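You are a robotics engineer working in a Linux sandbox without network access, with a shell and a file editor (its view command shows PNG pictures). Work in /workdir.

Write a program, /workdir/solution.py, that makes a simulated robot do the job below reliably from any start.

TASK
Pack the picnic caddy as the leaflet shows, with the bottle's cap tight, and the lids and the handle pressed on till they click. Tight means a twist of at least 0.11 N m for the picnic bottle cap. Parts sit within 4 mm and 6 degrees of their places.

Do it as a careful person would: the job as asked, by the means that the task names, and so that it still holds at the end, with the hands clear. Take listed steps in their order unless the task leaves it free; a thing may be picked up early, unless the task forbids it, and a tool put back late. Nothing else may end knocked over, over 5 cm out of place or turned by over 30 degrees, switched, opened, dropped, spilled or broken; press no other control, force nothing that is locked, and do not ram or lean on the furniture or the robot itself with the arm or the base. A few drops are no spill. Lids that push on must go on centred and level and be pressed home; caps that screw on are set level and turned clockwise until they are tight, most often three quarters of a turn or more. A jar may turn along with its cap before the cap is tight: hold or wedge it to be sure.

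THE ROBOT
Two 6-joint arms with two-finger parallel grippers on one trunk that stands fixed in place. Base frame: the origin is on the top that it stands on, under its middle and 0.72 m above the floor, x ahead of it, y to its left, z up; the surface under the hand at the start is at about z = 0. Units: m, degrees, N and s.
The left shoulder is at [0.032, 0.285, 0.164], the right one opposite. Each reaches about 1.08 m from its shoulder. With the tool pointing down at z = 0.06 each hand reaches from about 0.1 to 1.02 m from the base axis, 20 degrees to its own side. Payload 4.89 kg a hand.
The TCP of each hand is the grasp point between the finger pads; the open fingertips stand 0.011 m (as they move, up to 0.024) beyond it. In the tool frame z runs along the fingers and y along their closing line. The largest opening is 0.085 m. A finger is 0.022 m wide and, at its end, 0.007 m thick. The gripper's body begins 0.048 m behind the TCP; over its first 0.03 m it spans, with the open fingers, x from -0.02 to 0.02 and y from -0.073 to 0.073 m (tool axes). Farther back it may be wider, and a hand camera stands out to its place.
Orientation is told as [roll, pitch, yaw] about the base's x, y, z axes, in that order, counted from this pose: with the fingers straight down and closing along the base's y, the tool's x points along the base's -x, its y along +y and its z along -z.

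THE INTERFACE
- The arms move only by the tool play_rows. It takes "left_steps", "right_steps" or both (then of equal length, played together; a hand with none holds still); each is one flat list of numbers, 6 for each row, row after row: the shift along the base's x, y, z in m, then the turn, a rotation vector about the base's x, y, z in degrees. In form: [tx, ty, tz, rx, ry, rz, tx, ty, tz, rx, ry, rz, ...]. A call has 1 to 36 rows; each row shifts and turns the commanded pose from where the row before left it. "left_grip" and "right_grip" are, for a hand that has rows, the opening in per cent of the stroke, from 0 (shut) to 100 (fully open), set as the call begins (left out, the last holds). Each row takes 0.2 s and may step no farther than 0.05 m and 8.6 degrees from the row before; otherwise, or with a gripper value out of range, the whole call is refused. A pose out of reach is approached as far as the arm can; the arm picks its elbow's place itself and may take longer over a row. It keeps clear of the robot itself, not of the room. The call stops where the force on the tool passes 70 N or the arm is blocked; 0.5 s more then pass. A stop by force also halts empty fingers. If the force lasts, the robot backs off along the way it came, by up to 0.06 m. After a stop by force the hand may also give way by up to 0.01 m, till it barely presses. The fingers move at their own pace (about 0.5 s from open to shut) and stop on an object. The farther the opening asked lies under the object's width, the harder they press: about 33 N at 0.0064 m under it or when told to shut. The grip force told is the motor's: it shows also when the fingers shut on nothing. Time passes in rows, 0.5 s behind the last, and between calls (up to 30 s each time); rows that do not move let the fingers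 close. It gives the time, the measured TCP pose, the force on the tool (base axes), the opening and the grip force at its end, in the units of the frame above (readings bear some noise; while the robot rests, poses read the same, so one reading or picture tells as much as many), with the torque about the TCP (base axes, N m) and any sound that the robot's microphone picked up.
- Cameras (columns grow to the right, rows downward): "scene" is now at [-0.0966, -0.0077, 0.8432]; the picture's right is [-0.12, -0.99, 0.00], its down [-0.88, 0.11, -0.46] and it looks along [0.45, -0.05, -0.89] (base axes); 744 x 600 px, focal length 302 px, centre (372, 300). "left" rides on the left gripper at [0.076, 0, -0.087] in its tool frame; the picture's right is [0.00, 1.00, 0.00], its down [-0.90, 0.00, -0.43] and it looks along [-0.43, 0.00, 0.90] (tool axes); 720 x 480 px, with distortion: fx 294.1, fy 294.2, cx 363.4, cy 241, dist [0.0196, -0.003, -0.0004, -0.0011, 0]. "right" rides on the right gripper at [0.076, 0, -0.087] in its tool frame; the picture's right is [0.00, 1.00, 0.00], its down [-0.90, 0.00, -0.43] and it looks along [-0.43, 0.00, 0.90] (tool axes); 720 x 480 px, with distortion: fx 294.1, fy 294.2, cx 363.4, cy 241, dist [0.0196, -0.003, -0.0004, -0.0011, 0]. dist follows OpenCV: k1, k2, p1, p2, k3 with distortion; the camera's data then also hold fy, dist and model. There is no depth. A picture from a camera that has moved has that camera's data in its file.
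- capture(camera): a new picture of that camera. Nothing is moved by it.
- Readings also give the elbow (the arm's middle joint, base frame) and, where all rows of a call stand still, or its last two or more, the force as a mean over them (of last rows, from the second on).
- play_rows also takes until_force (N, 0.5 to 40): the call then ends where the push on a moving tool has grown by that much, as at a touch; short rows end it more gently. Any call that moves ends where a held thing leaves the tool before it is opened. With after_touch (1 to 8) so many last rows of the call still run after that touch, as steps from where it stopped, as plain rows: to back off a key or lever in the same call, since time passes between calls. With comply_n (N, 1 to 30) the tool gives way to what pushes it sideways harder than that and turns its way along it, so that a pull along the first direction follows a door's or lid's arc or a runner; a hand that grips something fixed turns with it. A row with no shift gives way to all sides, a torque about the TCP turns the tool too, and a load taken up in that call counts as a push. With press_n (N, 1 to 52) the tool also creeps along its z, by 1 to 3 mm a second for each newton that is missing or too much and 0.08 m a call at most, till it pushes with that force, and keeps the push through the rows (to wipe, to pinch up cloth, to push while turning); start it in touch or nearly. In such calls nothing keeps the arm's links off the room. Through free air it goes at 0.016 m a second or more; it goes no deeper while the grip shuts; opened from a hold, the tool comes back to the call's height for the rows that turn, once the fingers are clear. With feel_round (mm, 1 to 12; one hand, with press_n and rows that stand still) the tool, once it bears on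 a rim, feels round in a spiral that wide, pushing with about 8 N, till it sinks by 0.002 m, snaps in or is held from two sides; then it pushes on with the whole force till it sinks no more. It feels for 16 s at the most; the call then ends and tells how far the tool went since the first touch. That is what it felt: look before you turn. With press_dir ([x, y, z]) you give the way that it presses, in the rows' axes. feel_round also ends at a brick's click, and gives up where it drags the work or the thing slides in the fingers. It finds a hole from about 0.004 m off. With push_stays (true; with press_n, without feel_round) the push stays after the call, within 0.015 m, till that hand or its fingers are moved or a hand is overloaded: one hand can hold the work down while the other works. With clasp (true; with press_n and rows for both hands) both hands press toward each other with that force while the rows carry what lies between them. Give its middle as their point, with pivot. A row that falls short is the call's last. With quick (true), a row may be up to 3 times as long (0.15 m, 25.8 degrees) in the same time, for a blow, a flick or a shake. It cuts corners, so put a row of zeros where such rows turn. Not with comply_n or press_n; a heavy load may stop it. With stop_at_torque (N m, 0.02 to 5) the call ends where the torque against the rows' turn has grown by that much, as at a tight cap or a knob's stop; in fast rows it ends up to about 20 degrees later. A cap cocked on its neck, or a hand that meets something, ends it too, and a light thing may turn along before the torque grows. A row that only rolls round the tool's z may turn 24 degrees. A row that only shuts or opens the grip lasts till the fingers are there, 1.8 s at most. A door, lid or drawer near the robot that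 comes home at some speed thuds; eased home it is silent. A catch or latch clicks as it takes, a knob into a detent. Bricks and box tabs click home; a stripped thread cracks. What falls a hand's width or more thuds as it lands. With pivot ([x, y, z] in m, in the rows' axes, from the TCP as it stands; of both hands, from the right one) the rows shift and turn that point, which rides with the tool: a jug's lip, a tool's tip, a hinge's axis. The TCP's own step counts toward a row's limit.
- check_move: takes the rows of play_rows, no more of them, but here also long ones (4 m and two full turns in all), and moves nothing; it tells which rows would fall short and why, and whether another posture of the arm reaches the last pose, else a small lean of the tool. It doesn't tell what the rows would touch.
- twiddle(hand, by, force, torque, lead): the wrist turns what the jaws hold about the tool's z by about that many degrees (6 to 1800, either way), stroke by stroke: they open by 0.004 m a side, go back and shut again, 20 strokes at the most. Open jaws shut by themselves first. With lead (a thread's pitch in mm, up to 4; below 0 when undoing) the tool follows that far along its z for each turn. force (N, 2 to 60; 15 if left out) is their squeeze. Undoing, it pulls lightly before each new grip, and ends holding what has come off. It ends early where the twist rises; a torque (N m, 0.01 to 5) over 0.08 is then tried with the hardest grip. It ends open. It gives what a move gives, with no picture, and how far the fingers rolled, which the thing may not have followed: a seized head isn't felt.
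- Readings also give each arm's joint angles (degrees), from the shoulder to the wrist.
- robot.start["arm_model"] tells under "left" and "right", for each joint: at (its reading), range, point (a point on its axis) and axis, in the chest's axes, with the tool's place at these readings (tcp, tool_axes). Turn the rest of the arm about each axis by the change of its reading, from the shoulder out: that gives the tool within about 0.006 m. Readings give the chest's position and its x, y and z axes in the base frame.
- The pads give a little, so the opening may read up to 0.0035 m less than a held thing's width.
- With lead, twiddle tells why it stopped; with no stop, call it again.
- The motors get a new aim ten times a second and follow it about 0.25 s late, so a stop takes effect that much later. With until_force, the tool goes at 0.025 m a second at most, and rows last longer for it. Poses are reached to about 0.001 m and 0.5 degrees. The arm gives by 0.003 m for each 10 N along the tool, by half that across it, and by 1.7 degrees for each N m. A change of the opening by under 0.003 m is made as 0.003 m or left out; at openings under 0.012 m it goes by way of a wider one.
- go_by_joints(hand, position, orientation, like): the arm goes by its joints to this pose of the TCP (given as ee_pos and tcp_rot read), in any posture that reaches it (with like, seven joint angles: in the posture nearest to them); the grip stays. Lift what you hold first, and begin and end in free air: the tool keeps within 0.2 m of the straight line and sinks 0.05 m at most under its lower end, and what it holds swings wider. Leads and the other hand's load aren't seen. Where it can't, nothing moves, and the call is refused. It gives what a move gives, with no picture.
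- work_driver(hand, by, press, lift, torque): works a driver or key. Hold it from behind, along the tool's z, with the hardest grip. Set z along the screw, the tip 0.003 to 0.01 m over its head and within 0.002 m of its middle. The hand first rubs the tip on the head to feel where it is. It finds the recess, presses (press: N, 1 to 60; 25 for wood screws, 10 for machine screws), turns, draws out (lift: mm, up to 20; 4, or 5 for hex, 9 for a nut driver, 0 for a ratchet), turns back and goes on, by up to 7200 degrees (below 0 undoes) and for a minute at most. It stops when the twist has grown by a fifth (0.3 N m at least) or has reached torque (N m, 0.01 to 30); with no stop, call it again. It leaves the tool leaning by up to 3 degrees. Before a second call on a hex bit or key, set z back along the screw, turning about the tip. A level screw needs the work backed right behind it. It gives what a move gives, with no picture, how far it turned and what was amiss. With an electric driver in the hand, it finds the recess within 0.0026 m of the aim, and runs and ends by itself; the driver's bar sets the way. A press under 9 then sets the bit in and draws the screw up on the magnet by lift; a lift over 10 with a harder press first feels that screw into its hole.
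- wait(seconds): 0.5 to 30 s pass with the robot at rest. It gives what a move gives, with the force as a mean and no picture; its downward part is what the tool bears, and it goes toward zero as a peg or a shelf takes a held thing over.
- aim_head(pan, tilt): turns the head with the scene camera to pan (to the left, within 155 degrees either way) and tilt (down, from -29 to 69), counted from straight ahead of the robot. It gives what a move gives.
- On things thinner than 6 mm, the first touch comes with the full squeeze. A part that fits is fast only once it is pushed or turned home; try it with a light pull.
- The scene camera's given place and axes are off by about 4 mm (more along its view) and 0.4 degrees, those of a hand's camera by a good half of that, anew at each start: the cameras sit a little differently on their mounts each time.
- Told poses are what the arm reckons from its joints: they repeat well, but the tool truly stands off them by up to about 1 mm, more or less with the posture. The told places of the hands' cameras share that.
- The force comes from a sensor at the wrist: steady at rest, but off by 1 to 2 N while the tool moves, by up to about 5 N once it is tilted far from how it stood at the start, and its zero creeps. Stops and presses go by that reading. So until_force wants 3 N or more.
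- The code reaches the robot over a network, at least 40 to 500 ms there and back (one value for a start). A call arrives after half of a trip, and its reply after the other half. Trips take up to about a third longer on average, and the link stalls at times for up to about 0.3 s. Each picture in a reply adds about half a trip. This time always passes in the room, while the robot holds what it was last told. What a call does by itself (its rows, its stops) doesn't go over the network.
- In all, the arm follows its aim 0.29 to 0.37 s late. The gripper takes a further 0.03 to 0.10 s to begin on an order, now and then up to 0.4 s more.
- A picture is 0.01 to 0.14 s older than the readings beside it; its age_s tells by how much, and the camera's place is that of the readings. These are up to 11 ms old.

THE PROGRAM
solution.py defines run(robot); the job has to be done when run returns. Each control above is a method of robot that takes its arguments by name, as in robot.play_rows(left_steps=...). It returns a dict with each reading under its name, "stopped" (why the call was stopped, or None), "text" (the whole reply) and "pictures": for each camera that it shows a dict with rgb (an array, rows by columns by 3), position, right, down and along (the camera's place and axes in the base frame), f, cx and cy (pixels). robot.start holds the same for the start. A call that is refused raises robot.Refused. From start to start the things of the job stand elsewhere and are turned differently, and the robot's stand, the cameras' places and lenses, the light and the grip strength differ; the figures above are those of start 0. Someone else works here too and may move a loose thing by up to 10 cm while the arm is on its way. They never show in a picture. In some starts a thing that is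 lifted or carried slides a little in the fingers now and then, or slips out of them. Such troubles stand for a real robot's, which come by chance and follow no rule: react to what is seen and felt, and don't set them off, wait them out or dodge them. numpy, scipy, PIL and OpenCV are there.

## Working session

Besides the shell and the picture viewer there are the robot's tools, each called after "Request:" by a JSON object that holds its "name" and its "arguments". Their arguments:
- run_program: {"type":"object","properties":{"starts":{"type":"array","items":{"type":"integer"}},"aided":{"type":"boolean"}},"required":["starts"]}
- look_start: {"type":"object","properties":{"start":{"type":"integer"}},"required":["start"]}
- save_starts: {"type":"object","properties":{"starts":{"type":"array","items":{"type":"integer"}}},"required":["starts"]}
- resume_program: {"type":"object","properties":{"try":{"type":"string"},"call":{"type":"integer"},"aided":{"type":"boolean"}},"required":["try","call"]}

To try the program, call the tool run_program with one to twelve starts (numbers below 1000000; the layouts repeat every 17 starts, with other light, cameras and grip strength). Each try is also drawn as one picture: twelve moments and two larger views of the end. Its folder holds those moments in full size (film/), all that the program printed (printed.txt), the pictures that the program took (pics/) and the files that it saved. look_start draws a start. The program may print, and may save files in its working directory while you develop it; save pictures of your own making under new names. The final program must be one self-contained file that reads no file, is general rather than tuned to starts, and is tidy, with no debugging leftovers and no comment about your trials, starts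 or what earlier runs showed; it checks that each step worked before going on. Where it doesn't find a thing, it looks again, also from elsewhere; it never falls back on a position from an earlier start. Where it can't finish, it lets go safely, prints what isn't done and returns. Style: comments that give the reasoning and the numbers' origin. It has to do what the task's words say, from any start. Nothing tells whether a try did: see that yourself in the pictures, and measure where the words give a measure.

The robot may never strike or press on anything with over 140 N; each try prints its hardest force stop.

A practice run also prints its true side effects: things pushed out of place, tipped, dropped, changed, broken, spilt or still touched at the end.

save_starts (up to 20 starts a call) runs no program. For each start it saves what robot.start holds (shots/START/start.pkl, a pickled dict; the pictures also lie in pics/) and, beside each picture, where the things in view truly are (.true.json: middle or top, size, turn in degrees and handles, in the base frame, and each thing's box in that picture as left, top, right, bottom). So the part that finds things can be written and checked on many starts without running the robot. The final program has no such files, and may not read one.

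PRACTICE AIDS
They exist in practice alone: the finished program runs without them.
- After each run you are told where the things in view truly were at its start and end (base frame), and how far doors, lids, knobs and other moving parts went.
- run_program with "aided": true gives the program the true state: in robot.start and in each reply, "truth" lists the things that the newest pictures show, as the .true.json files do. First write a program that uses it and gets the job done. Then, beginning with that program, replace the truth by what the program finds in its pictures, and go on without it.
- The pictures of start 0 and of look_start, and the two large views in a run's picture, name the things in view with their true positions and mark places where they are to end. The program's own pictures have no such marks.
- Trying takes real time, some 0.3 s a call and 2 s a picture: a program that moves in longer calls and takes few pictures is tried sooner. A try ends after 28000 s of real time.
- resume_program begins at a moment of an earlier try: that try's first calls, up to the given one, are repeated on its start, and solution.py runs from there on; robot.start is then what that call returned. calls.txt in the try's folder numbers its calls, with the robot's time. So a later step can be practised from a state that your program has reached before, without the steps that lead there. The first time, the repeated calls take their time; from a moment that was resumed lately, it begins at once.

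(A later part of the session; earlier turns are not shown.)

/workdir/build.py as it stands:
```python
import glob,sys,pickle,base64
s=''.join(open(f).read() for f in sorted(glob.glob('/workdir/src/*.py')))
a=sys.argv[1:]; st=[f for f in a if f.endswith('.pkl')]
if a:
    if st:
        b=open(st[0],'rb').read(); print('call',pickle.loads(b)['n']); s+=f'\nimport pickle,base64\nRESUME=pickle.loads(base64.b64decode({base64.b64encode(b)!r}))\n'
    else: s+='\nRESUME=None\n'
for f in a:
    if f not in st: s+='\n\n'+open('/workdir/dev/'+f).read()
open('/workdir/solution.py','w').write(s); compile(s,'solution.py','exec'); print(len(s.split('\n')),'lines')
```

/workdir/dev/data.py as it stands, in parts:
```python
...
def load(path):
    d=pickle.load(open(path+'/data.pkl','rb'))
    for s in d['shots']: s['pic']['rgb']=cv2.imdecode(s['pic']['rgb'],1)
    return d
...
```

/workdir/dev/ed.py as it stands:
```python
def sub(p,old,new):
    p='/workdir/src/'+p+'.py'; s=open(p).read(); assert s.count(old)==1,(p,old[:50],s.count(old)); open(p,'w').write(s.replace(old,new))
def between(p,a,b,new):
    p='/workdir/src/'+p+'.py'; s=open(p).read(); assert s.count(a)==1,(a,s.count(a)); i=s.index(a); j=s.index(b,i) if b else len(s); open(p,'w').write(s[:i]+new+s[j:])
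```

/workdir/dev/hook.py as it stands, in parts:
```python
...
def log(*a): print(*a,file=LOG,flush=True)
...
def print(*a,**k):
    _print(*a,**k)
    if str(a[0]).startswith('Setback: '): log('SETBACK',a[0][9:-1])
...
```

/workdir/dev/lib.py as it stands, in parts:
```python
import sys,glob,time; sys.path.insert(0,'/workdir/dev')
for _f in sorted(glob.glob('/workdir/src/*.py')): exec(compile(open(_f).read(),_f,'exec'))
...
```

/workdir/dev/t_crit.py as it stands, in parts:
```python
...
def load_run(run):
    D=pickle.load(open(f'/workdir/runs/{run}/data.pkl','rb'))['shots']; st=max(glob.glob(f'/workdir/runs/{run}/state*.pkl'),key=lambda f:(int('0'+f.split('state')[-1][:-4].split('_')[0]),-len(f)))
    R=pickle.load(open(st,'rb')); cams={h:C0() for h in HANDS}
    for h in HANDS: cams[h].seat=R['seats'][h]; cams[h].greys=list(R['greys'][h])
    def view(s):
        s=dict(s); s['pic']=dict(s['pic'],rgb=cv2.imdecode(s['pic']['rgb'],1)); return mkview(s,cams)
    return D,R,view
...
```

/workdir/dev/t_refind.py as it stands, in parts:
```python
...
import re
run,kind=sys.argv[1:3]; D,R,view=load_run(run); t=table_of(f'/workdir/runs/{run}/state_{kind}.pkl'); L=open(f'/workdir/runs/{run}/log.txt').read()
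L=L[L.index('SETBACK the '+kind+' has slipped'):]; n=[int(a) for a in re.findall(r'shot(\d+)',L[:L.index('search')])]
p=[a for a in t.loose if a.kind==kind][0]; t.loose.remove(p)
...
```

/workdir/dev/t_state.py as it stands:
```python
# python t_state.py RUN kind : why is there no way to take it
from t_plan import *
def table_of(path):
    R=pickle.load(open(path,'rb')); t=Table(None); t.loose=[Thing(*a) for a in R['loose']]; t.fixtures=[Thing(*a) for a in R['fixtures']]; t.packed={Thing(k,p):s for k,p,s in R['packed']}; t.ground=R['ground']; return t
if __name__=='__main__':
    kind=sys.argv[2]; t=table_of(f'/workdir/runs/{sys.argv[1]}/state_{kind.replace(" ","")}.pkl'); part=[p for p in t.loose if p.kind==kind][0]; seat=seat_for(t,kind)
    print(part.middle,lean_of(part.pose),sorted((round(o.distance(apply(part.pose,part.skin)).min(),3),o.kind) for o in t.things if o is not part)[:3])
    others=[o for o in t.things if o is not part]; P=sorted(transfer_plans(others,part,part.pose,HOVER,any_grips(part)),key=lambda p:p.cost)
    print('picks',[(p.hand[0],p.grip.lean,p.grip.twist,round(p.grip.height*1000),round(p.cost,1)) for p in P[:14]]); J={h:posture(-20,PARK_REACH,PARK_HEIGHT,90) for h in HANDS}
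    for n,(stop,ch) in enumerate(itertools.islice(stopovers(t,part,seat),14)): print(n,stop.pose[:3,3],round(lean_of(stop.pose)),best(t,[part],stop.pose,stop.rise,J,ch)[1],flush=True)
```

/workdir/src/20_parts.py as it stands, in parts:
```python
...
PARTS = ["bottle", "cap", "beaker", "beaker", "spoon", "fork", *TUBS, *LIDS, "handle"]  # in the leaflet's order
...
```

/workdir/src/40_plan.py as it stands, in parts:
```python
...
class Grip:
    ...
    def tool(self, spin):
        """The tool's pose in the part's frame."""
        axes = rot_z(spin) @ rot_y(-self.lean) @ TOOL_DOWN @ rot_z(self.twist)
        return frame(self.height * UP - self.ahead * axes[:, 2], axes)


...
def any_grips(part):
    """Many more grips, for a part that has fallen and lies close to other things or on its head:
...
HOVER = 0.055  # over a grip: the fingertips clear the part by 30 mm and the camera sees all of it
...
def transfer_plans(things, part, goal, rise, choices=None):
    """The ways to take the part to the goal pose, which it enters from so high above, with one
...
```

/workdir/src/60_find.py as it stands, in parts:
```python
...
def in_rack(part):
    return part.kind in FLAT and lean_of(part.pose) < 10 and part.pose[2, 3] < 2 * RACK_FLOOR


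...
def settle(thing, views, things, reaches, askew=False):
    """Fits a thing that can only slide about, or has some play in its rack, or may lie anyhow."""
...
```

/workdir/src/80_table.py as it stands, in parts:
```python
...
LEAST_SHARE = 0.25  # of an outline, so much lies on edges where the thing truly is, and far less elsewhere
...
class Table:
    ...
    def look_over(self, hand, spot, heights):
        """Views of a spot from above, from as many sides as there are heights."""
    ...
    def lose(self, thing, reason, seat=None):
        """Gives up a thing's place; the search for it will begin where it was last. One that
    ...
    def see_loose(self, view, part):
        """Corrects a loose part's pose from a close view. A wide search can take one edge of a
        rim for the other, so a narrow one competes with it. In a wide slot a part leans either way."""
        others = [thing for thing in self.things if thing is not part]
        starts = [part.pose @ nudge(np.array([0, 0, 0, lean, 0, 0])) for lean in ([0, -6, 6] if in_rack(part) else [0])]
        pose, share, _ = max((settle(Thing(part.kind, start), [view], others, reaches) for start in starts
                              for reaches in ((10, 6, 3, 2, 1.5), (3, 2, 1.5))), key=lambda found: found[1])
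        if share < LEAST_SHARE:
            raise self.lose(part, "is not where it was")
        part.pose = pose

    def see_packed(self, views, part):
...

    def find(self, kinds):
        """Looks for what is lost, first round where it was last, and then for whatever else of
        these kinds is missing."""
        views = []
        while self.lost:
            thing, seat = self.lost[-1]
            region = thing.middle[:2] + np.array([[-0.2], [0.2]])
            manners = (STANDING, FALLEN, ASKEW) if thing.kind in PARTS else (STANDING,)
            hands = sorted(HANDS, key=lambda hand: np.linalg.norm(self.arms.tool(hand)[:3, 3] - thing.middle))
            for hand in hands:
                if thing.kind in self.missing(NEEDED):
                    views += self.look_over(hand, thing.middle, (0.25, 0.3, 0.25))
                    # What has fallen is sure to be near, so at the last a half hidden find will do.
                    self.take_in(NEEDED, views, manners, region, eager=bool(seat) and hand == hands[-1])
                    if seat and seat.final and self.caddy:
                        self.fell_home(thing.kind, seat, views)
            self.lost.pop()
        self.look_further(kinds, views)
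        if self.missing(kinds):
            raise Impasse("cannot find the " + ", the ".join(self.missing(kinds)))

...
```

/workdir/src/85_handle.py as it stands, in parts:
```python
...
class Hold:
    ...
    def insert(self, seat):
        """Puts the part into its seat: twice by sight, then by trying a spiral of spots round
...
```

Request:
{"name": "run_program", "arguments": {"starts": [17,13,5,11], "aided": true}}

```text
start 17: the program ran to its end; ended at 1106 s after 519 calls; force stops 0; side effects: none; picture: runs/036_start17/film.png
truly, at the start (base frame, m): picnic caddy middle [0.319, -0.074, 0.018], turned -92.0 degrees; small picnic tub middle [0.506, 0.133, 0.025], turned -103.0 degrees; medium picnic tub middle [0.292, 0.362, 0.03], turned 83.0 degrees; large picnic tub middle [0.217, 0.14, 0.035], turned -172.0 degrees; picnic bottle middle [0.164, -0.333, 0.083], turned 50.0 degrees; picnic beaker middle [0.501, -0.388, 0.034], turned -21.0 degrees; picnic beaker middle [0.475, -0.105, 0.034], turned 56.0 degrees; picnic fork middle [0.282, -0.406, 0.074], turned -90.0 degrees; picnic spoon middle [0.278, -0.354, 0.073], turned -90.0 degrees; small tub lid middle [0.322, 0.276, 0.007], turned -14.0 degrees; medium tub lid middle [0.41, 0.136, 0.007], turned -12.0 degrees; large tub lid middle [0.14, 0.3, 0.007], turned -66.0 degrees; picnic bottle cap middle [0.502, -0.269, 0.011], turned -84.0 degrees; caddy handle middle [0.42, -0.4, 0.108], turned -90.0 degrees; leaflet middle [0.675, 0.122, 0.133], turned -97.0 degrees; picnic gift box middle [0.71, -0.55, 0.105], turned -86.0 degrees
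truly, at the end (base frame, m): picnic caddy middle [0.32, -0.074, 0.018], turned -92.0 degrees; small picnic tub middle [0.506, 0.133, 0.025], turned -103.0 degrees; medium picnic tub middle [0.292, 0.362, 0.03], turned 83.0 degrees; large picnic tub middle [0.217, 0.14, 0.035], turned -172.0 degrees; picnic bottle middle [0.363, 0.003, 0.089], turned 117.0 degrees; picnic beaker middle [0.357, -0.154, 0.077], turned 47.0 degrees; picnic beaker middle [0.357, -0.155, 0.04], turned 74.0 degrees; picnic fork middle [0.321, -0.074, 0.075], turned -92.0 degrees; picnic spoon middle [0.223, -0.379, 0.003], turned -36.0 degrees; small tub lid middle [0.322, 0.276, 0.007], turned -14.0 degrees; medium tub lid middle [0.41, 0.136, 0.007], turned -12.0 degrees; large tub lid middle [0.14, 0.3, 0.007], turned -66.0 degrees; picnic bottle cap middle [0.363, 0.003, 0.165], turned -32.0 degrees; caddy handle middle [0.42, -0.4, 0.108], turned -90.0 degrees
Setback: the bottle has slipped out of the fingers.
Setback: the spoon has slipped out of the fingers.
Setback: there is no way to take the spoon.
Setback: the fork has slipped out of the fingers.
Setback: the fork is not where it was.
Setback: cannot find the fork.
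Setback: cannot find the fork.
Not done: pack the fork, pack the small tub, pack the medium tub, pack the large tub, pack the small lid, press the small lid home, pack the medium lid, press the medium lid home, pack the large lid, press the large lid home, pack the handle, press the handle home.
calls 519 shots 145 sim 1106s real 828s

start 13: the program ran to its end; ended at 914 s after 431 calls; force stops 0; side effects: none; picture: runs/036_start13/film.png
truly, at the start (base frame, m): picnic caddy middle [0.361, 0.029, 0.018], turned 179.0 degrees; small picnic tub middle [0.237, -0.1, 0.025], turned 21.0 degrees; medium picnic tub middle [0.134, 0.08, 0.03], turned -110.0 degrees; large picnic tub middle [0.302, 0.384, 0.035], turned -107.0 degrees; picnic bottle middle [0.518, -0.215, 0.027], turned 70.0 degrees; picnic beaker middle [0.494, -0.135, 0.034], turned 166.0 degrees; picnic beaker middle [0.346, 0.161, 0.034], turned 172.0 degrees; picnic fork middle [0.232, -0.406, 0.074], turned -90.0 degrees; picnic spoon middle [0.228, -0.354, 0.073], turned -90.0 degrees; small tub lid middle [0.28, 0.257, 0.007], turned -105.0 degrees; medium tub lid middle [0.53, -0.079, 0.007], turned -90.0 degrees; large tub lid middle [0.183, 0.334, 0.007], turned 16.0 degrees; picnic bottle cap middle [0.454, -0.304, 0.011], turned 84.0 degrees; caddy handle middle [0.37, -0.4, 0.108], turned -90.0 degrees; leaflet middle [0.622, 0.244, 0.133], turned -86.0 degrees
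truly, at the end (base frame, m): picnic caddy middle [0.361, 0.029, 0.018], turned 179.0 degrees; small picnic tub middle [0.237, -0.1, 0.025], turned 21.0 degrees; medium picnic tub middle [0.134, 0.08, 0.03], turned -110.0 degrees; large picnic tub middle [0.302, 0.384, 0.035], turned -107.0 degrees; picnic bottle middle [0.441, -0.014, 0.089], turned 60.0 degrees; picnic beaker middle [0.509, -0.093, 0.034], turned 170.0 degrees; picnic beaker middle [0.281, -0.01, 0.04], turned 170.0 degrees; picnic fork middle [0.232, -0.406, 0.074], turned -90.0 degrees; picnic spoon middle [0.228, -0.354, 0.073], turned -90.0 degrees; small tub lid middle [0.28, 0.257, 0.007], turned -105.0 degrees; medium tub lid middle [0.545, -0.057, 0.007], turned -92.0 degrees; picnic bottle cap middle [0.441, -0.014, 0.165], turned 148.0 degrees; caddy handle middle [0.37, -0.4, 0.108], turned -90.0 degrees
Setback: the bottle has slipped out of the fingers.
Setback: the cap is not where it was.
Setback: the beaker has slipped out of the fingers.
Setback: the beaker is not where it was.
Setback: cannot find the beaker.
Setback: cannot find the beaker.
Not done: pack the beaker, pack the spoon, pack the fork, pack the small tub, pack the medium tub, pack the large tub, pack the small lid, press the small lid home, pack the medium lid, press the medium lid home, pack the large lid, press the large lid home, pack the handle, press the handle home.
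calls 431 shots 123 sim 914s real 690s

start 5: the program ran to its end; ended at 1169 s after 631 calls; force stops 0; side effects: none; picture: runs/036_start5/film.png
truly, at the start (base frame, m): picnic caddy middle [0.365, -0.232, 0.018], turned -87.0 degrees; small picnic tub middle [0.442, -0.007, 0.025], turned -122.0 degrees; medium picnic tub middle [0.476, 0.234, 0.03], turned -132.0 degrees; large picnic tub middle [0.28, 0.221, 0.035], turned -96.0 degrees; picnic bottle middle [0.588, -0.24, 0.083], turned 175.0 degrees; picnic beaker middle [0.428, -0.439, 0.034], turned 164.0 degrees; picnic beaker middle [0.421, 0.125, 0.034], turned -132.0 degrees; small tub lid middle [0.08, -0.1, 0.007], turned -28.0 degrees; medium tub lid middle [0.198, -0.116, 0.007], turned 1.0 degrees; large tub lid middle [0.299, 0.013, 0.007], turned -52.0 degrees; picnic bottle cap middle [0.145, -0.226, 0.011], turned 89.0 degrees; caddy handle middle [0.42, -0.55, 0.108], turned -90.0 degrees; leaflet middle [0.663, 0.043, 0.133], turned -82.0 degrees; picnic gift box middle [0.71, -0.7, 0.105], turned -86.0 degrees
truly, at the end (base frame, m): picnic caddy middle [0.365, -0.232, 0.018], turned -87.0 degrees; medium picnic tub middle [0.323, -0.235, 0.036], turned -63.0 degrees; large picnic tub middle [0.327, -0.315, 0.041], turned -53.0 degrees; picnic bottle middle [0.4, -0.151, 0.089], turned 172.0 degrees; picnic beaker middle [0.411, -0.31, 0.077], turned 96.0 degrees; picnic beaker middle [0.41, -0.309, 0.04], turned 132.0 degrees; picnic fork middle [0.415, -0.208, 0.075], turned -87.0 degrees; picnic spoon middle [0.418, -0.252, 0.074], turned -87.0 degrees; small tub lid middle [0.318, -0.155, 0.053], turned -104.0 degrees; medium tub lid middle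 [0.323, -0.235, 0.063], turned 63.0 degrees; large tub lid middle [0.327, -0.315, 0.073], turned 42.0 degrees; picnic bottle cap middle [0.4, -0.151, 0.165], turned 92.0 degrees; caddy handle middle [0.365, -0.232, 0.11], turned -87.0 degrees
Setback: the beaker has slipped out of the fingers.
Setback: the spoon has slipped out of the fingers.
Setback: the fork has slipped out of the fingers.
Setback: the medium tub has slipped out of the fingers.
Setback: the small lid has slipped out of the fingers.
Setback: the large lid has slipped out of the fingers.
Setback: the handle has slipped out of the fingers.
The caddy is packed.
calls 631 shots 141 sim 1169s real 977s

start 11: the program ran to its end; ended at 1614 s after 686 calls; force stops 0; side effects: none; picture: runs/036_start11/film.png
truly, at the start (base frame, m): picnic caddy middle [0.355, -0.07, 0.018], turned -16.0 degrees; small picnic tub middle [0.388, 0.104, 0.025], turned 157.0 degrees; medium picnic tub middle [0.413, 0.349, 0.03], turned -118.0 degrees; large picnic tub middle [0.092, 0.234, 0.035], turned 32.0 degrees; picnic bottle middle [0.122, 0.024, 0.083], turned -129.0 degrees; picnic beaker middle [0.558, -0.143, 0.034], turned 59.0 degrees; picnic beaker middle [0.362, 0.214, 0.034], turned 111.0 degrees; picnic fork middle [0.232, -0.406, 0.074], turned -90.0 degrees; picnic spoon middle [0.228, -0.354, 0.073], turned -90.0 degrees; small tub lid middle [0.481, 0.193, 0.007], turned 67.0 degrees; medium tub lid middle [0.218, 0.11, 0.007], turned -75.0 degrees; large tub lid middle [0.179, 0.23, 0.007], turned -4.0 degrees; picnic bottle cap middle [0.423, -0.272, 0.011], turned -132.0 degrees; caddy handle middle [0.37, -0.4, 0.108], turned -90.0 degrees; leaflet middle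 [0.636, 0.225, 0.133], turned -93.0 degrees
truly, at the end (base frame, m): picnic caddy middle [0.355, -0.07, 0.018], turned -16.0 degrees; medium picnic tub middle [0.344, -0.112, 0.036], turned 116.0 degrees; large picnic tub middle [0.421, -0.133, 0.041], turned 46.0 degrees; picnic bottle middle [0.289, -0.01, 0.089], turned -109.0 degrees; picnic beaker middle [0.441, -0.054, 0.077], turned 63.0 degrees; picnic beaker middle [0.442, -0.054, 0.04], turned 86.0 degrees; picnic fork middle [0.347, -0.016, 0.075], turned -16.0 degrees; picnic spoon middle [0.389, -0.028, 0.074], turned -16.0 degrees; small tub lid middle [0.267, -0.089, 0.053], turned 100.0 degrees; medium tub lid middle [0.344, -0.112, 0.063], turned -21.0 degrees; large tub lid middle [0.421, -0.133, 0.073], turned -39.0 degrees; picnic bottle cap middle [0.289, -0.01, 0.165], turned -61.0 degrees; caddy handle middle [0.355, -0.07, 0.11], turned -16.0 degrees
Setback: the bottle has slipped out of the fingers.
Setback: the cap has slipped out of the fingers.
Setback: the beaker has slipped out of the fingers.
Setback: the spoon has slipped out of the fingers.
Setback: the spoon does not keep still.
Setback: the fork has slipped out of the fingers.
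Setback: the small tub has slipped out of the fingers.
Setback: the small lid has slipped out of the fingers.
The caddy is packed.
calls 686 shots 147 sim 1614s real 1187s
```

```bash
cd /workdir && export OMP_NUM_THREADS=1 OPENBLAS_NUM_THREADS=1; for r in 036_start13:beaker 036_start17:fork; do echo "#### $r"; awk -v k="DROP ${r#*:}" '$0==k{f=1} f&&/true|search|offers|SETBACK|stopover|plan| fit|short/{print} f&&/SETBACK cannot/{exit}' runs/${r%:*}/log.txt | cut -c1-230 | sed 's/  */ /g' | uniq | awk '/search/&&/\[\]$/{n++; if(n>3) next} {print}' | tail -24; done; cd dev; python t_state.py 036_start17 spoon
```

```text
#### 036_start13:beaker
SETBACK the beaker has slipped out of the fingers
 search ['beaker'] 3 0s [('beaker', array([350., 162., 34.]), 0)]
 offers [(0.72, 'beaker', [350.0, 162.0, 34.0], 0), (0.16, 'beaker', [334.0, 157.0, 34.0], 0)]
 plan left lean 0 cost 0.98
 fit beaker d=[ 0.08 -0.6 0. ] r=[0. 0. 0.] share=0.92 n=104 err=[-0. -1. -0.5]
 fit beaker d=[ 0.02 -0.38 0. ] r=[0. 0. 0.] share=0.92 n=105 err=[ 0. -1.3 -0.5]
 fit beaker d=[ 0.02 -0.39 0. ] r=[0. 0. 0.] share=0.92 n=105 err=[ 0. -1.3 -0.5]
 fit beaker d=[ 0.2 -0.04 0.05] r=[ 0. 0.03 -0. ] share=0.77 n=76 err=[-0.2 -0.7 -0.6]
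 fit beaker d=[-1.66 -1.03 4.33] r=[-0. 3.81 -0. ] share=0.37 n=82 err=[-0.9 -2.7 -4.9]
 fit caddy d=[-0.69 0.64 0.22] r=[0. 0. 0.09] share=0.95 n=214 err=[ 0.1 -0.5 0.2]
 fit caddy d=[-0.07 0.11 0.08] r=[ 0. 0. -0.03] share=0.94 n=184 err=[ 0.1 -0.6 0.2]
 short [ 0.44 -0.43 0.1 ]
 fit caddy d=[ 0.03 -0.15 0.08] r=[0. 0. 0.01] share=0.95 n=188 err=[ 0.1 -0.4 0.3]
 fit beaker d=[-0.18 0.35 -0.14] r=[-0.06 -0.01 -0. ] share=0.85 n=97 err=[-0.4 -0.4 -0.3]
 plan right lean 0 cost 1.06
 fit beaker d=[-2.76 -0.57 0. ] r=[0. 0. 0.] share=0.09 n=106 err=[-18.1 -43. -0.5]
 fit beaker d=[-0.23 -0.33 0. ] r=[0. 0. 0.] share=0.07 n=106 err=[-15.6 -42.7 -0.5]
SETBACK the beaker is not where it was
 search ['beaker'] 3 0s []
 offers [(0.58, 'beaker', [509.0, -92.0, 34.0], 0)]
 search ['beaker'] 3 0s []
 offers [(0.58, 'beaker', [509.0, -92.0, 34.0], 0)]
 search ['beaker'] 7 1s []
SETBACK cannot find the beaker
#### 036_start17:fork
 plan right lean 50 cost 6.21
 fit fork d=[-1.66 0.53 0. ] r=[ 0. -0. 0.45] share=0.62 n=55 err=[ 0.7 -0. -0.5]
 fit fork d=[0.49 0.55 0. ] r=[-0. 0. 0.39] share=0.64 n=55 err=[ 2.8 0. -0.5]
 fit fork d=[-0.17 0.16 0. ] r=[-0. -0. 0.01] share=0.64 n=53 err=[ 2.7 0.2 -0.5]
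 fit fork d=[-0.19 0.16 0. ] r=[0. 0. 0.] share=0.65 n=53 err=[ 2.6 0.2 -0.5]
 stopover [320.72 -74.08 6.23] 1.4787793334710982e-06
 fit fork d=[1.97 0.29 0.68] r=[-0.04 0.55 -0.01] share=0.89 n=26 err=[-0.8 0.8 1.5]
 fit caddy d=[-0.62 -0.42 0.16] r=[ 0. 0. -0.27] share=0.87 n=146 err=[0.3 0.6 0.4]
 fit caddy d=[ 0.12 -0.6 0.12] r=[0. 0. 0.01] share=0.78 n=190 err=[-0.3 0.4 0.5]
 short [-0.15 -0.12 1.43]
 plan left lean 0 cost 1.52
 fit fork d=[-0. 1.5 -0. ] r=[-0.23 0. 0.38] share=0.21 n=49 err=[ 0.1 0.3 -0.5]
 fit fork d=[-0. 1.51 -0. ] r=[-0.2 0. 0.38] share=0.20 n=49 err=[ 0.1 0.3 -0.5]
 fit fork d=[-0. -4.05 -0.01] r=[ 0.71 -0. -0.15] share=0.04 n=48 err=[ 1.6 0.2 -0.4]
 fit fork d=[ 0. -0.18 -0. ] r=[-0.03 0. -0.04] share=0.03 n=48 err=[ 5.5 0.1 -0.8]
 fit fork d=[-0. 1.27 -0. ] r=[-0.16 0. 0.01] share=0.03 n=48 err=[-7.3 0.5 -0.7]
 fit fork d=[ 0. -0.07 -0. ] r=[-0.04 -0. -0.03] share=0.02 n=48 err=[-8.6 0.6 -0.9]
SETBACK the fork is not where it was
 search ['fork'] 3 2s []
 offers []
 search ['fork'] 3 2s []
 offers []
 search ['fork'] 7 1s []
SETBACK cannot find the fork
[ 0.225 -0.38   0.003] 89.5 [(np.float64(0.001), 'rack'), (np.float64(0.027), 'rack'), (np.float64(0.05), 'fork')]
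picks []
```

```bash
cd /workdir && export OMP_NUM_THREADS=1 OPENBLAS_NUM_THREADS=1 && cat > /tmp/e.py <<'E'
import sys,re; sys.path.insert(0,'/workdir/dev')
from ed import *
sub('80_table','''        if share < LEAST_SHARE:
            raise self.lose(part, "is not where it was")
        part.pose = pose
''','''        # In a slot nobody can push it about, and edge on it hardly shows; the fingers will tell.
        if share < LEAST_SHARE and not in_rack(part):
            raise self.lose(part, "is not where it was")
        if share > LEAST_SHARE / 2:
            part.pose = pose
''')
sub('80_table','''    def find(self, kinds):''','''    def check_neighbours(self, spot, views):
        """What fell or was pushed may have moved the parts round it; those are given up too."""
        for part in list(self.loose):
            if part.kind in PARTS and not in_rack(part) and np.linalg.norm((part.middle - spot)[:2]) < 0.16:
                _, share, count = settle(part, views, self.things, (3, 2, 1.5))
                if count > 60 and share < 0.8 * LEAST_SHARE:
                    self.lose(part, "has been pushed")

    def find(self, kinds):''')
sub('80_table','thing, seat = self.lost[-1]','thing, seat = self.lost[0]')
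sub('80_table','self.lost.pop()','self.lost.pop(0)')
sub('80_table','''                    views += self.look_over(hand, thing.middle, (0.25, 0.3, 0.25))
''','''                    views += self.look_over(hand, thing.middle, (0.25, 0.3, 0.25))
                    if len(self.lost) == 1:
                        self.check_neighbours(thing.middle, views)
''')
E
python /tmp/e.py; cd dev; cat > t_nb.py <<'E'
# shares of the neighbours in the views after each setback
from t_crit import *
from t_state import table_of
import re
for run in sys.argv[1:]:
    D,R,view=load_run(run); L=open(f'/workdir/runs/{run}/log.txt').read(); S=sorted(((pickle.load(open(f,'rb'))['n'],f) for f in glob.glob(f'/workdir/runs/{run}/state[0-9]*.pkl'))); out=[]
    for m in re.finditer(r'SETBACK the ([a-z ]+?) (has slipped|is not where)',L):
        seg=L[m.end():]; seg=seg[:seg.find('search')]; n=[int(a) for a in re.findall(r'shot(\d+)',seg)]
        if len(n)<2: continue
        t=table_of([f for k,f in S if k<D[n[0]]['n']][-1]); V=[view(D[i]) for i in n]; spot=np.mean([v.tool[:3,3] for v in V],0)
        t.loose=[p for p in t.loose if p.kind!=m[1]]
        for p in t.loose:
            if p.kind in PARTS and not in_rack(p) and np.linalg.norm((p.middle-spot)[:2])<0.2:
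                _,s,c=settle(p,V,t.things,(3,2,1.5)); out.append((round(s,2),c,p.kind))
    print(run,len(out),[(float(s),c,k) for s,c,k in sorted(out)[:4]])
E
python t_nb.py 036_start13 036_start5 036_start11 036_start17 035_start2 035_start6 035_start7 035_start9 035_start10
cat > t_flat.py <<'E'
from t_state import *
t=table_of('/workdir/runs/036_start17/state_spoon.pkl'); part=[p for p in t.loose if p.kind=='spoon'][0]
for gone in ((),('fork',),('fork','handle'),('rack',),('fork','rack')):
    others=[o for o in t.things if o is not part and o.kind not in gone]; print(gone,len(transfer_plans(others,part,part.pose,HOVER,any_grips(part))))
print(part.pose)
E
python t_flat.py
```

```text
036_start13 7 [(0.05, 111, 'medium lid'), (0.07, 165, 'medium lid'), (0.07, 168, 'medium lid'), (0.1, 174, 'cap')]
036_start5 3 [(0.72, 320, 'large tub'), (0.75, 172, 'medium lid'), (0.75, 175, 'large lid')]
036_start11 8 [(0.64, 231, 'medium tub'), (0.79, 304, 'small tub'), (0.83, 173, 'small lid'), (0.84, 165, 'medium lid')]
036_start17 1 [(0.59, 152, 'spoon')]
035_start2 3 [(0.6, 144, 'large tub'), (0.65, 228, 'small tub'), (0.83, 175, 'large lid')]
035_start6 4 [(0.86, 173, 'large lid'), (0.88, 130, 'medium lid'), (0.9, 163, 'large lid'), (0.91, 124, 'medium lid')]
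035_start7 4 [(0.39, 119, 'fork'), (0.57, 286, 'small tub'), (0.66, 188, 'large tub'), (0.8, 172, 'small lid')]
035_start9 6 [(0.67, 302, 'medium tub'), (0.75, 322, 'large tub'), (0.76, 277, 'large tub'), (0.79, 118, 'large lid')]
035_start10 6 [(0.26, 113, 'fork'), (0.7, 174, 'medium lid'), (0.74, 151, 'medium lid'), (0.8, 160, 'large lid')]
() 0
('fork',) 2
('fork', 'handle') 2
('rack',) 14
('fork', 'rack') 22
[[ 0.814  0.005 -0.58   0.265]
 [-0.58   0.007 -0.814 -0.325]
 [-0.     1.     0.009  0.003]
 [ 0.     0.     0.     1.   ]]
```

```bash
cd /workdir && python build.py && wc -l solution.py && awk 'length>120' solution.py | head && python -m py_compile solution.py
```

```text
2045 lines
2044 solution.py
```

```bash
cd /workdir && cat src/90_job.py
```

```text
# ======================================================================================
# The job
# ======================================================================================
CLICKING = LIDS + ("handle",)
PUSHES = (15, 25, 35, 45, 52)  # N: push fits are told to take 5 to 45, and the robot gives up to 52
CAP_START, CAP_HOME, CAP_PITCH = 0.154, 0.148, 0.003  # its foot's heights on the bottle, felt with the arm
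TIGHT = 0.17  # N m: half as much again as the task asks, for what the sensor may be off by


def seat_for(table, kind):
    """Where the next part of this kind belongs."""
    if kind == "cap":  # it meets the thread 12 mm below the bottle's mouth
        host, place, depth = table.packed_of("bottle"), CAP_START * UP, 0.012
    elif kind in LIDS:
        host = table.packed_of(kind.replace("lid", "tub"))
        place, depth = (host.height - 0.0095) * UP, 0.010
    elif kind == "beaker" and table.packed_of(kind):  # the second one's shoulder rests on the first one's rim
        host, place, depth = table.packed_of(kind), 0.037 * UP, 0.031
    else:
        x, y = (WELLS.get(kind) or SLOTS[kind])[:2]
        host, place, depth = table.caddy, [x * MM, y * MM, WELL_FLOOR], CADDY_TOP - WELL_FLOOR
    return Seat(host, frame(place), depth, final=True)


def push_till_click(arms, hand, clicks, forces):
    """Pushes down harder and harder until more than so many clicks have been heard."""
    for force in forces:
        if arms.clicks > clicks or arms.press(hand, force, np.zeros((6, 6))):
            break
    return arms.clicks > clicks


def pack(table, kind):
    """Puts a part of this kind in its place."""
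    arms, seat = table.arms, seat_for(table, kind)
    if table.hold and table.hold.part.kind != kind:
        table.hold.set_down(table.hold.origin)
    if table.hold is None:
        fetch(table, kind, seat)
    hold, part, clicks = table.hold, table.hold.part, arms.clicks
    hold.seat = seat
    try:
        hold.carry(seat)
        hold.insert(seat)
    except Setback:
        # A fresh grip may do better. But a flat part would not find its rack again from afar.
        if table.hold and table.caddy and (part.is_round or hold.is_over(hold.origin)):
            hold.set_down(hold.origin)
        raise
    # While it is held, it stays level. More than 35 N would make it slide in the fingers.
    if kind in CLICKING and push_till_click(arms, hold.hand, clicks, PUSHES[:1 if hold.grip.by_edges else 3]):
        table.fast.add(part)
    table.put(part, frame(seat.pose[:3, 3], rot_z(yaw_of(part.pose))))
    hold.let_go()
    if part not in table.fast:  # a click is proof enough; the others have to show in their place
        view = arms.look(hold.hand)
        table.see_caddy(view)
        if not (table.see_packed([view], part)
                or table.see_packed(table.look_over(hold.hand, part.middle, (0.25, 0.25, 0.25)), part)):
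            raise table.lose(part, "is not in its place", seat)


def reach_packed(table, part, most_lean):
    plan = reach(table, part, most_lean)
    if plan is None:
        raise Setback(f"there is no way to reach the {part.kind}")
    return plan


def press_home(table, part):
    """Presses on the middle of a part with the shut fingertips."""
    arms, plan = table.arms, reach_packed(table, part, 45)
    clicks = arms.clicks
    clicked = touch_top(arms, plan.hand, part) and push_till_click(arms, plan.hand, clicks, PUSHES)
    arms.straight(plan.hand, shifted(plan.pick, HOVER * UP))
    if not clicked:  # then it is hardly seated as it should be
        raise table.lose(part, "does not click", seat_for(table, part.kind))
    table.fast.add(part)


def clockwise_roll(arms, hand):
    """The last joint's angle, counted clockwise as seen from above; the left arm is a mirror image."""
    return arms.joints(hand)[5] * MIRROR[hand][1]


def free_rolls(table, hand):
    """The range of clockwise rolls, round the present one, over which a hand on the cap has room."""
    joints, now = table.arms.joints(hand), clockwise_roll(table.arms, hand)
    rolls = np.arange(JOINT_LOW[5] + 6, JOINT_HIGH[5] - 5, 5.0)
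    others = [thing for thing in table.things if thing.kind not in ("bottle", "cap")]
    sweep = Sweep(hand, others, table.arms.capsules(hand), table.arms.opening(hand) + 0.012)
    blocked = rolls[sweep.slack([np.r_[joints[:5], roll * MIRROR[hand][1]] for roll in rolls]).min(1) < 0.004]
    return max([rolls[0], *(blocked[blocked < now] + 5)]), min([rolls[-1], *(blocked[blocked > now] - 5)])


def tighten(table, cap):
    """Turns the cap clockwise, stroke by stroke, until it resists with the twist asked for. A push
    from above wedges the bottle against the floor of its well, so that it does not turn along."""
    arms = table.arms
    plan = reach_packed(table, cap, 0)
    hand, grip = plan.hand, plan.grip
    roll = functools.partial(clockwise_roll, arms, hand)
    home = table.packed_of("bottle").pose[2, 3] + CAP_HOME
    close_on(table, plan)
    low, high = free_rolls(table, hand)
    low = max(low, min(roll(), high - 215))  # a stroke is 210 degrees at most
    first_roll, turned, stopped = roll(), 0.0, None
    for _ in range(20):
        start = roll()  # one call to a grip, because its stop counts the twist from where it began
        rows = [[0, 0, 0, 0, 0, -6]] * int(np.clip((high - start) / 6, 0, 35)) + [[0] * 6]
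        stopped = arms.press(hand, 20 if turned < 1000 else 35, rows, stop_at_torque=TIGHT)
        turned += roll() - start
        arms.set_opening(hand, grip.release)
        if stopped or turned > 1500:
            break
        sunk = min(CAP_PITCH * turned / 360, cap.pose[2, 3] - home)
        rolls = np.linspace(roll(), low, int(abs(roll() - low) / 20) + 2)
        arms.straight(hand, shifted(plan.pick, (0.003 - sunk) * UP) @ frame(axes=rot_z(rolls[0] - first_roll)))
        arms.rows(hand, [[0, 0, 0, 0, 0, -step] for step in np.diff(rolls)])
        arms.straight(hand, shifted(plan.pick, -sunk * UP) @ frame(axes=rot_z(low - first_roll)))
        arms.set_opening(hand, grip.width - 0.008)
    arms.straight(hand, shifted(arms.tool(hand), (HOVER - 0.015) * UP))
    # A cap that is cocked on its neck resists too, but it stands higher than one that is home.
    cap.pose = frame([*cap.pose[:2, 3], (cap.pose[2, 3] + home) / 2])
    table.put(cap, fit(cap, [arms.look(hand)], table.things, [1, 1, 3, 0, 0, 0], (8, 5, 3, 2, 1.5))[0])
    if "torque" not in str(stopped) or cap.pose[2, 3] > home + 0.003:
        raise Setback("the cap is not tight yet")
    table.fast.add(cap)


def steps_left(table):
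    """What the leaflet still asks for, in its order, as (words, function, argument)."""
    packed, steps = list(table.packed), []
    for kind in PARTS:
        part = next((part for part in packed if part.kind == kind), None)
        if part is None:
            steps.append((f"pack the {kind}", pack, kind))
        else:
            packed.remove(part)
        if kind == "cap" and part not in table.fast:
            steps.append(("tighten the cap", tighten, part))
        if kind in CLICKING and part not in table.fast:
            steps.append((f"press the {kind} home", press_home, part))
    return steps


def leave(table):
    """Sets down whatever is still in a hand and takes both hands away."""
    for _ in range(3):
        try:
            if table.hold:
                table.hold.set_down(table.hold.origin)
            for hand in HANDS:
                table.park(hand)
            return
        except Setback as setback:
            print(f"Setback: {setback}.")
    if table.hold:  # there is no way back, so it is lowered till it bears on whatever is under it
        hand, part = table.hold.hand, table.hold.part
        lowest = apply(part.pose, part.skin)[:, 2].min()
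        table.arms.straight(hand, shifted(table.arms.tool(hand), -lowest * UP), 0.005, until_force=4)
        table.hold.let_go()


def work(table):
    """Takes the steps in turn. After a setback it finds what was lost and begins the step anew."""
    setbacks = collections.Counter()
    while (steps := steps_left(table)) and setbacks[len(steps)] < 7:
        words, step, argument = steps[0]
        due = ["caddy"] + PARTS[:len(table.packed) + 1]
        try:
            if table.ground is None:
                table.first_survey()
            elif table.lost or table.missing(due):
                table.find(due)
            else:
                step(table, argument)
                table.tried = []
        except Setback as setback:
            print(f"Setback: {setback}.")
            setbacks[len(steps)] += setback.weight


def run(robot):
    table = Table(Arms(robot))
    try:
        work(table)
    finally:
        leave(table)
        undone = [words for words, _, _ in steps_left(table)]
        print("Not done: " + ", ".join(undone) + "." if undone else "The caddy is packed.")
```

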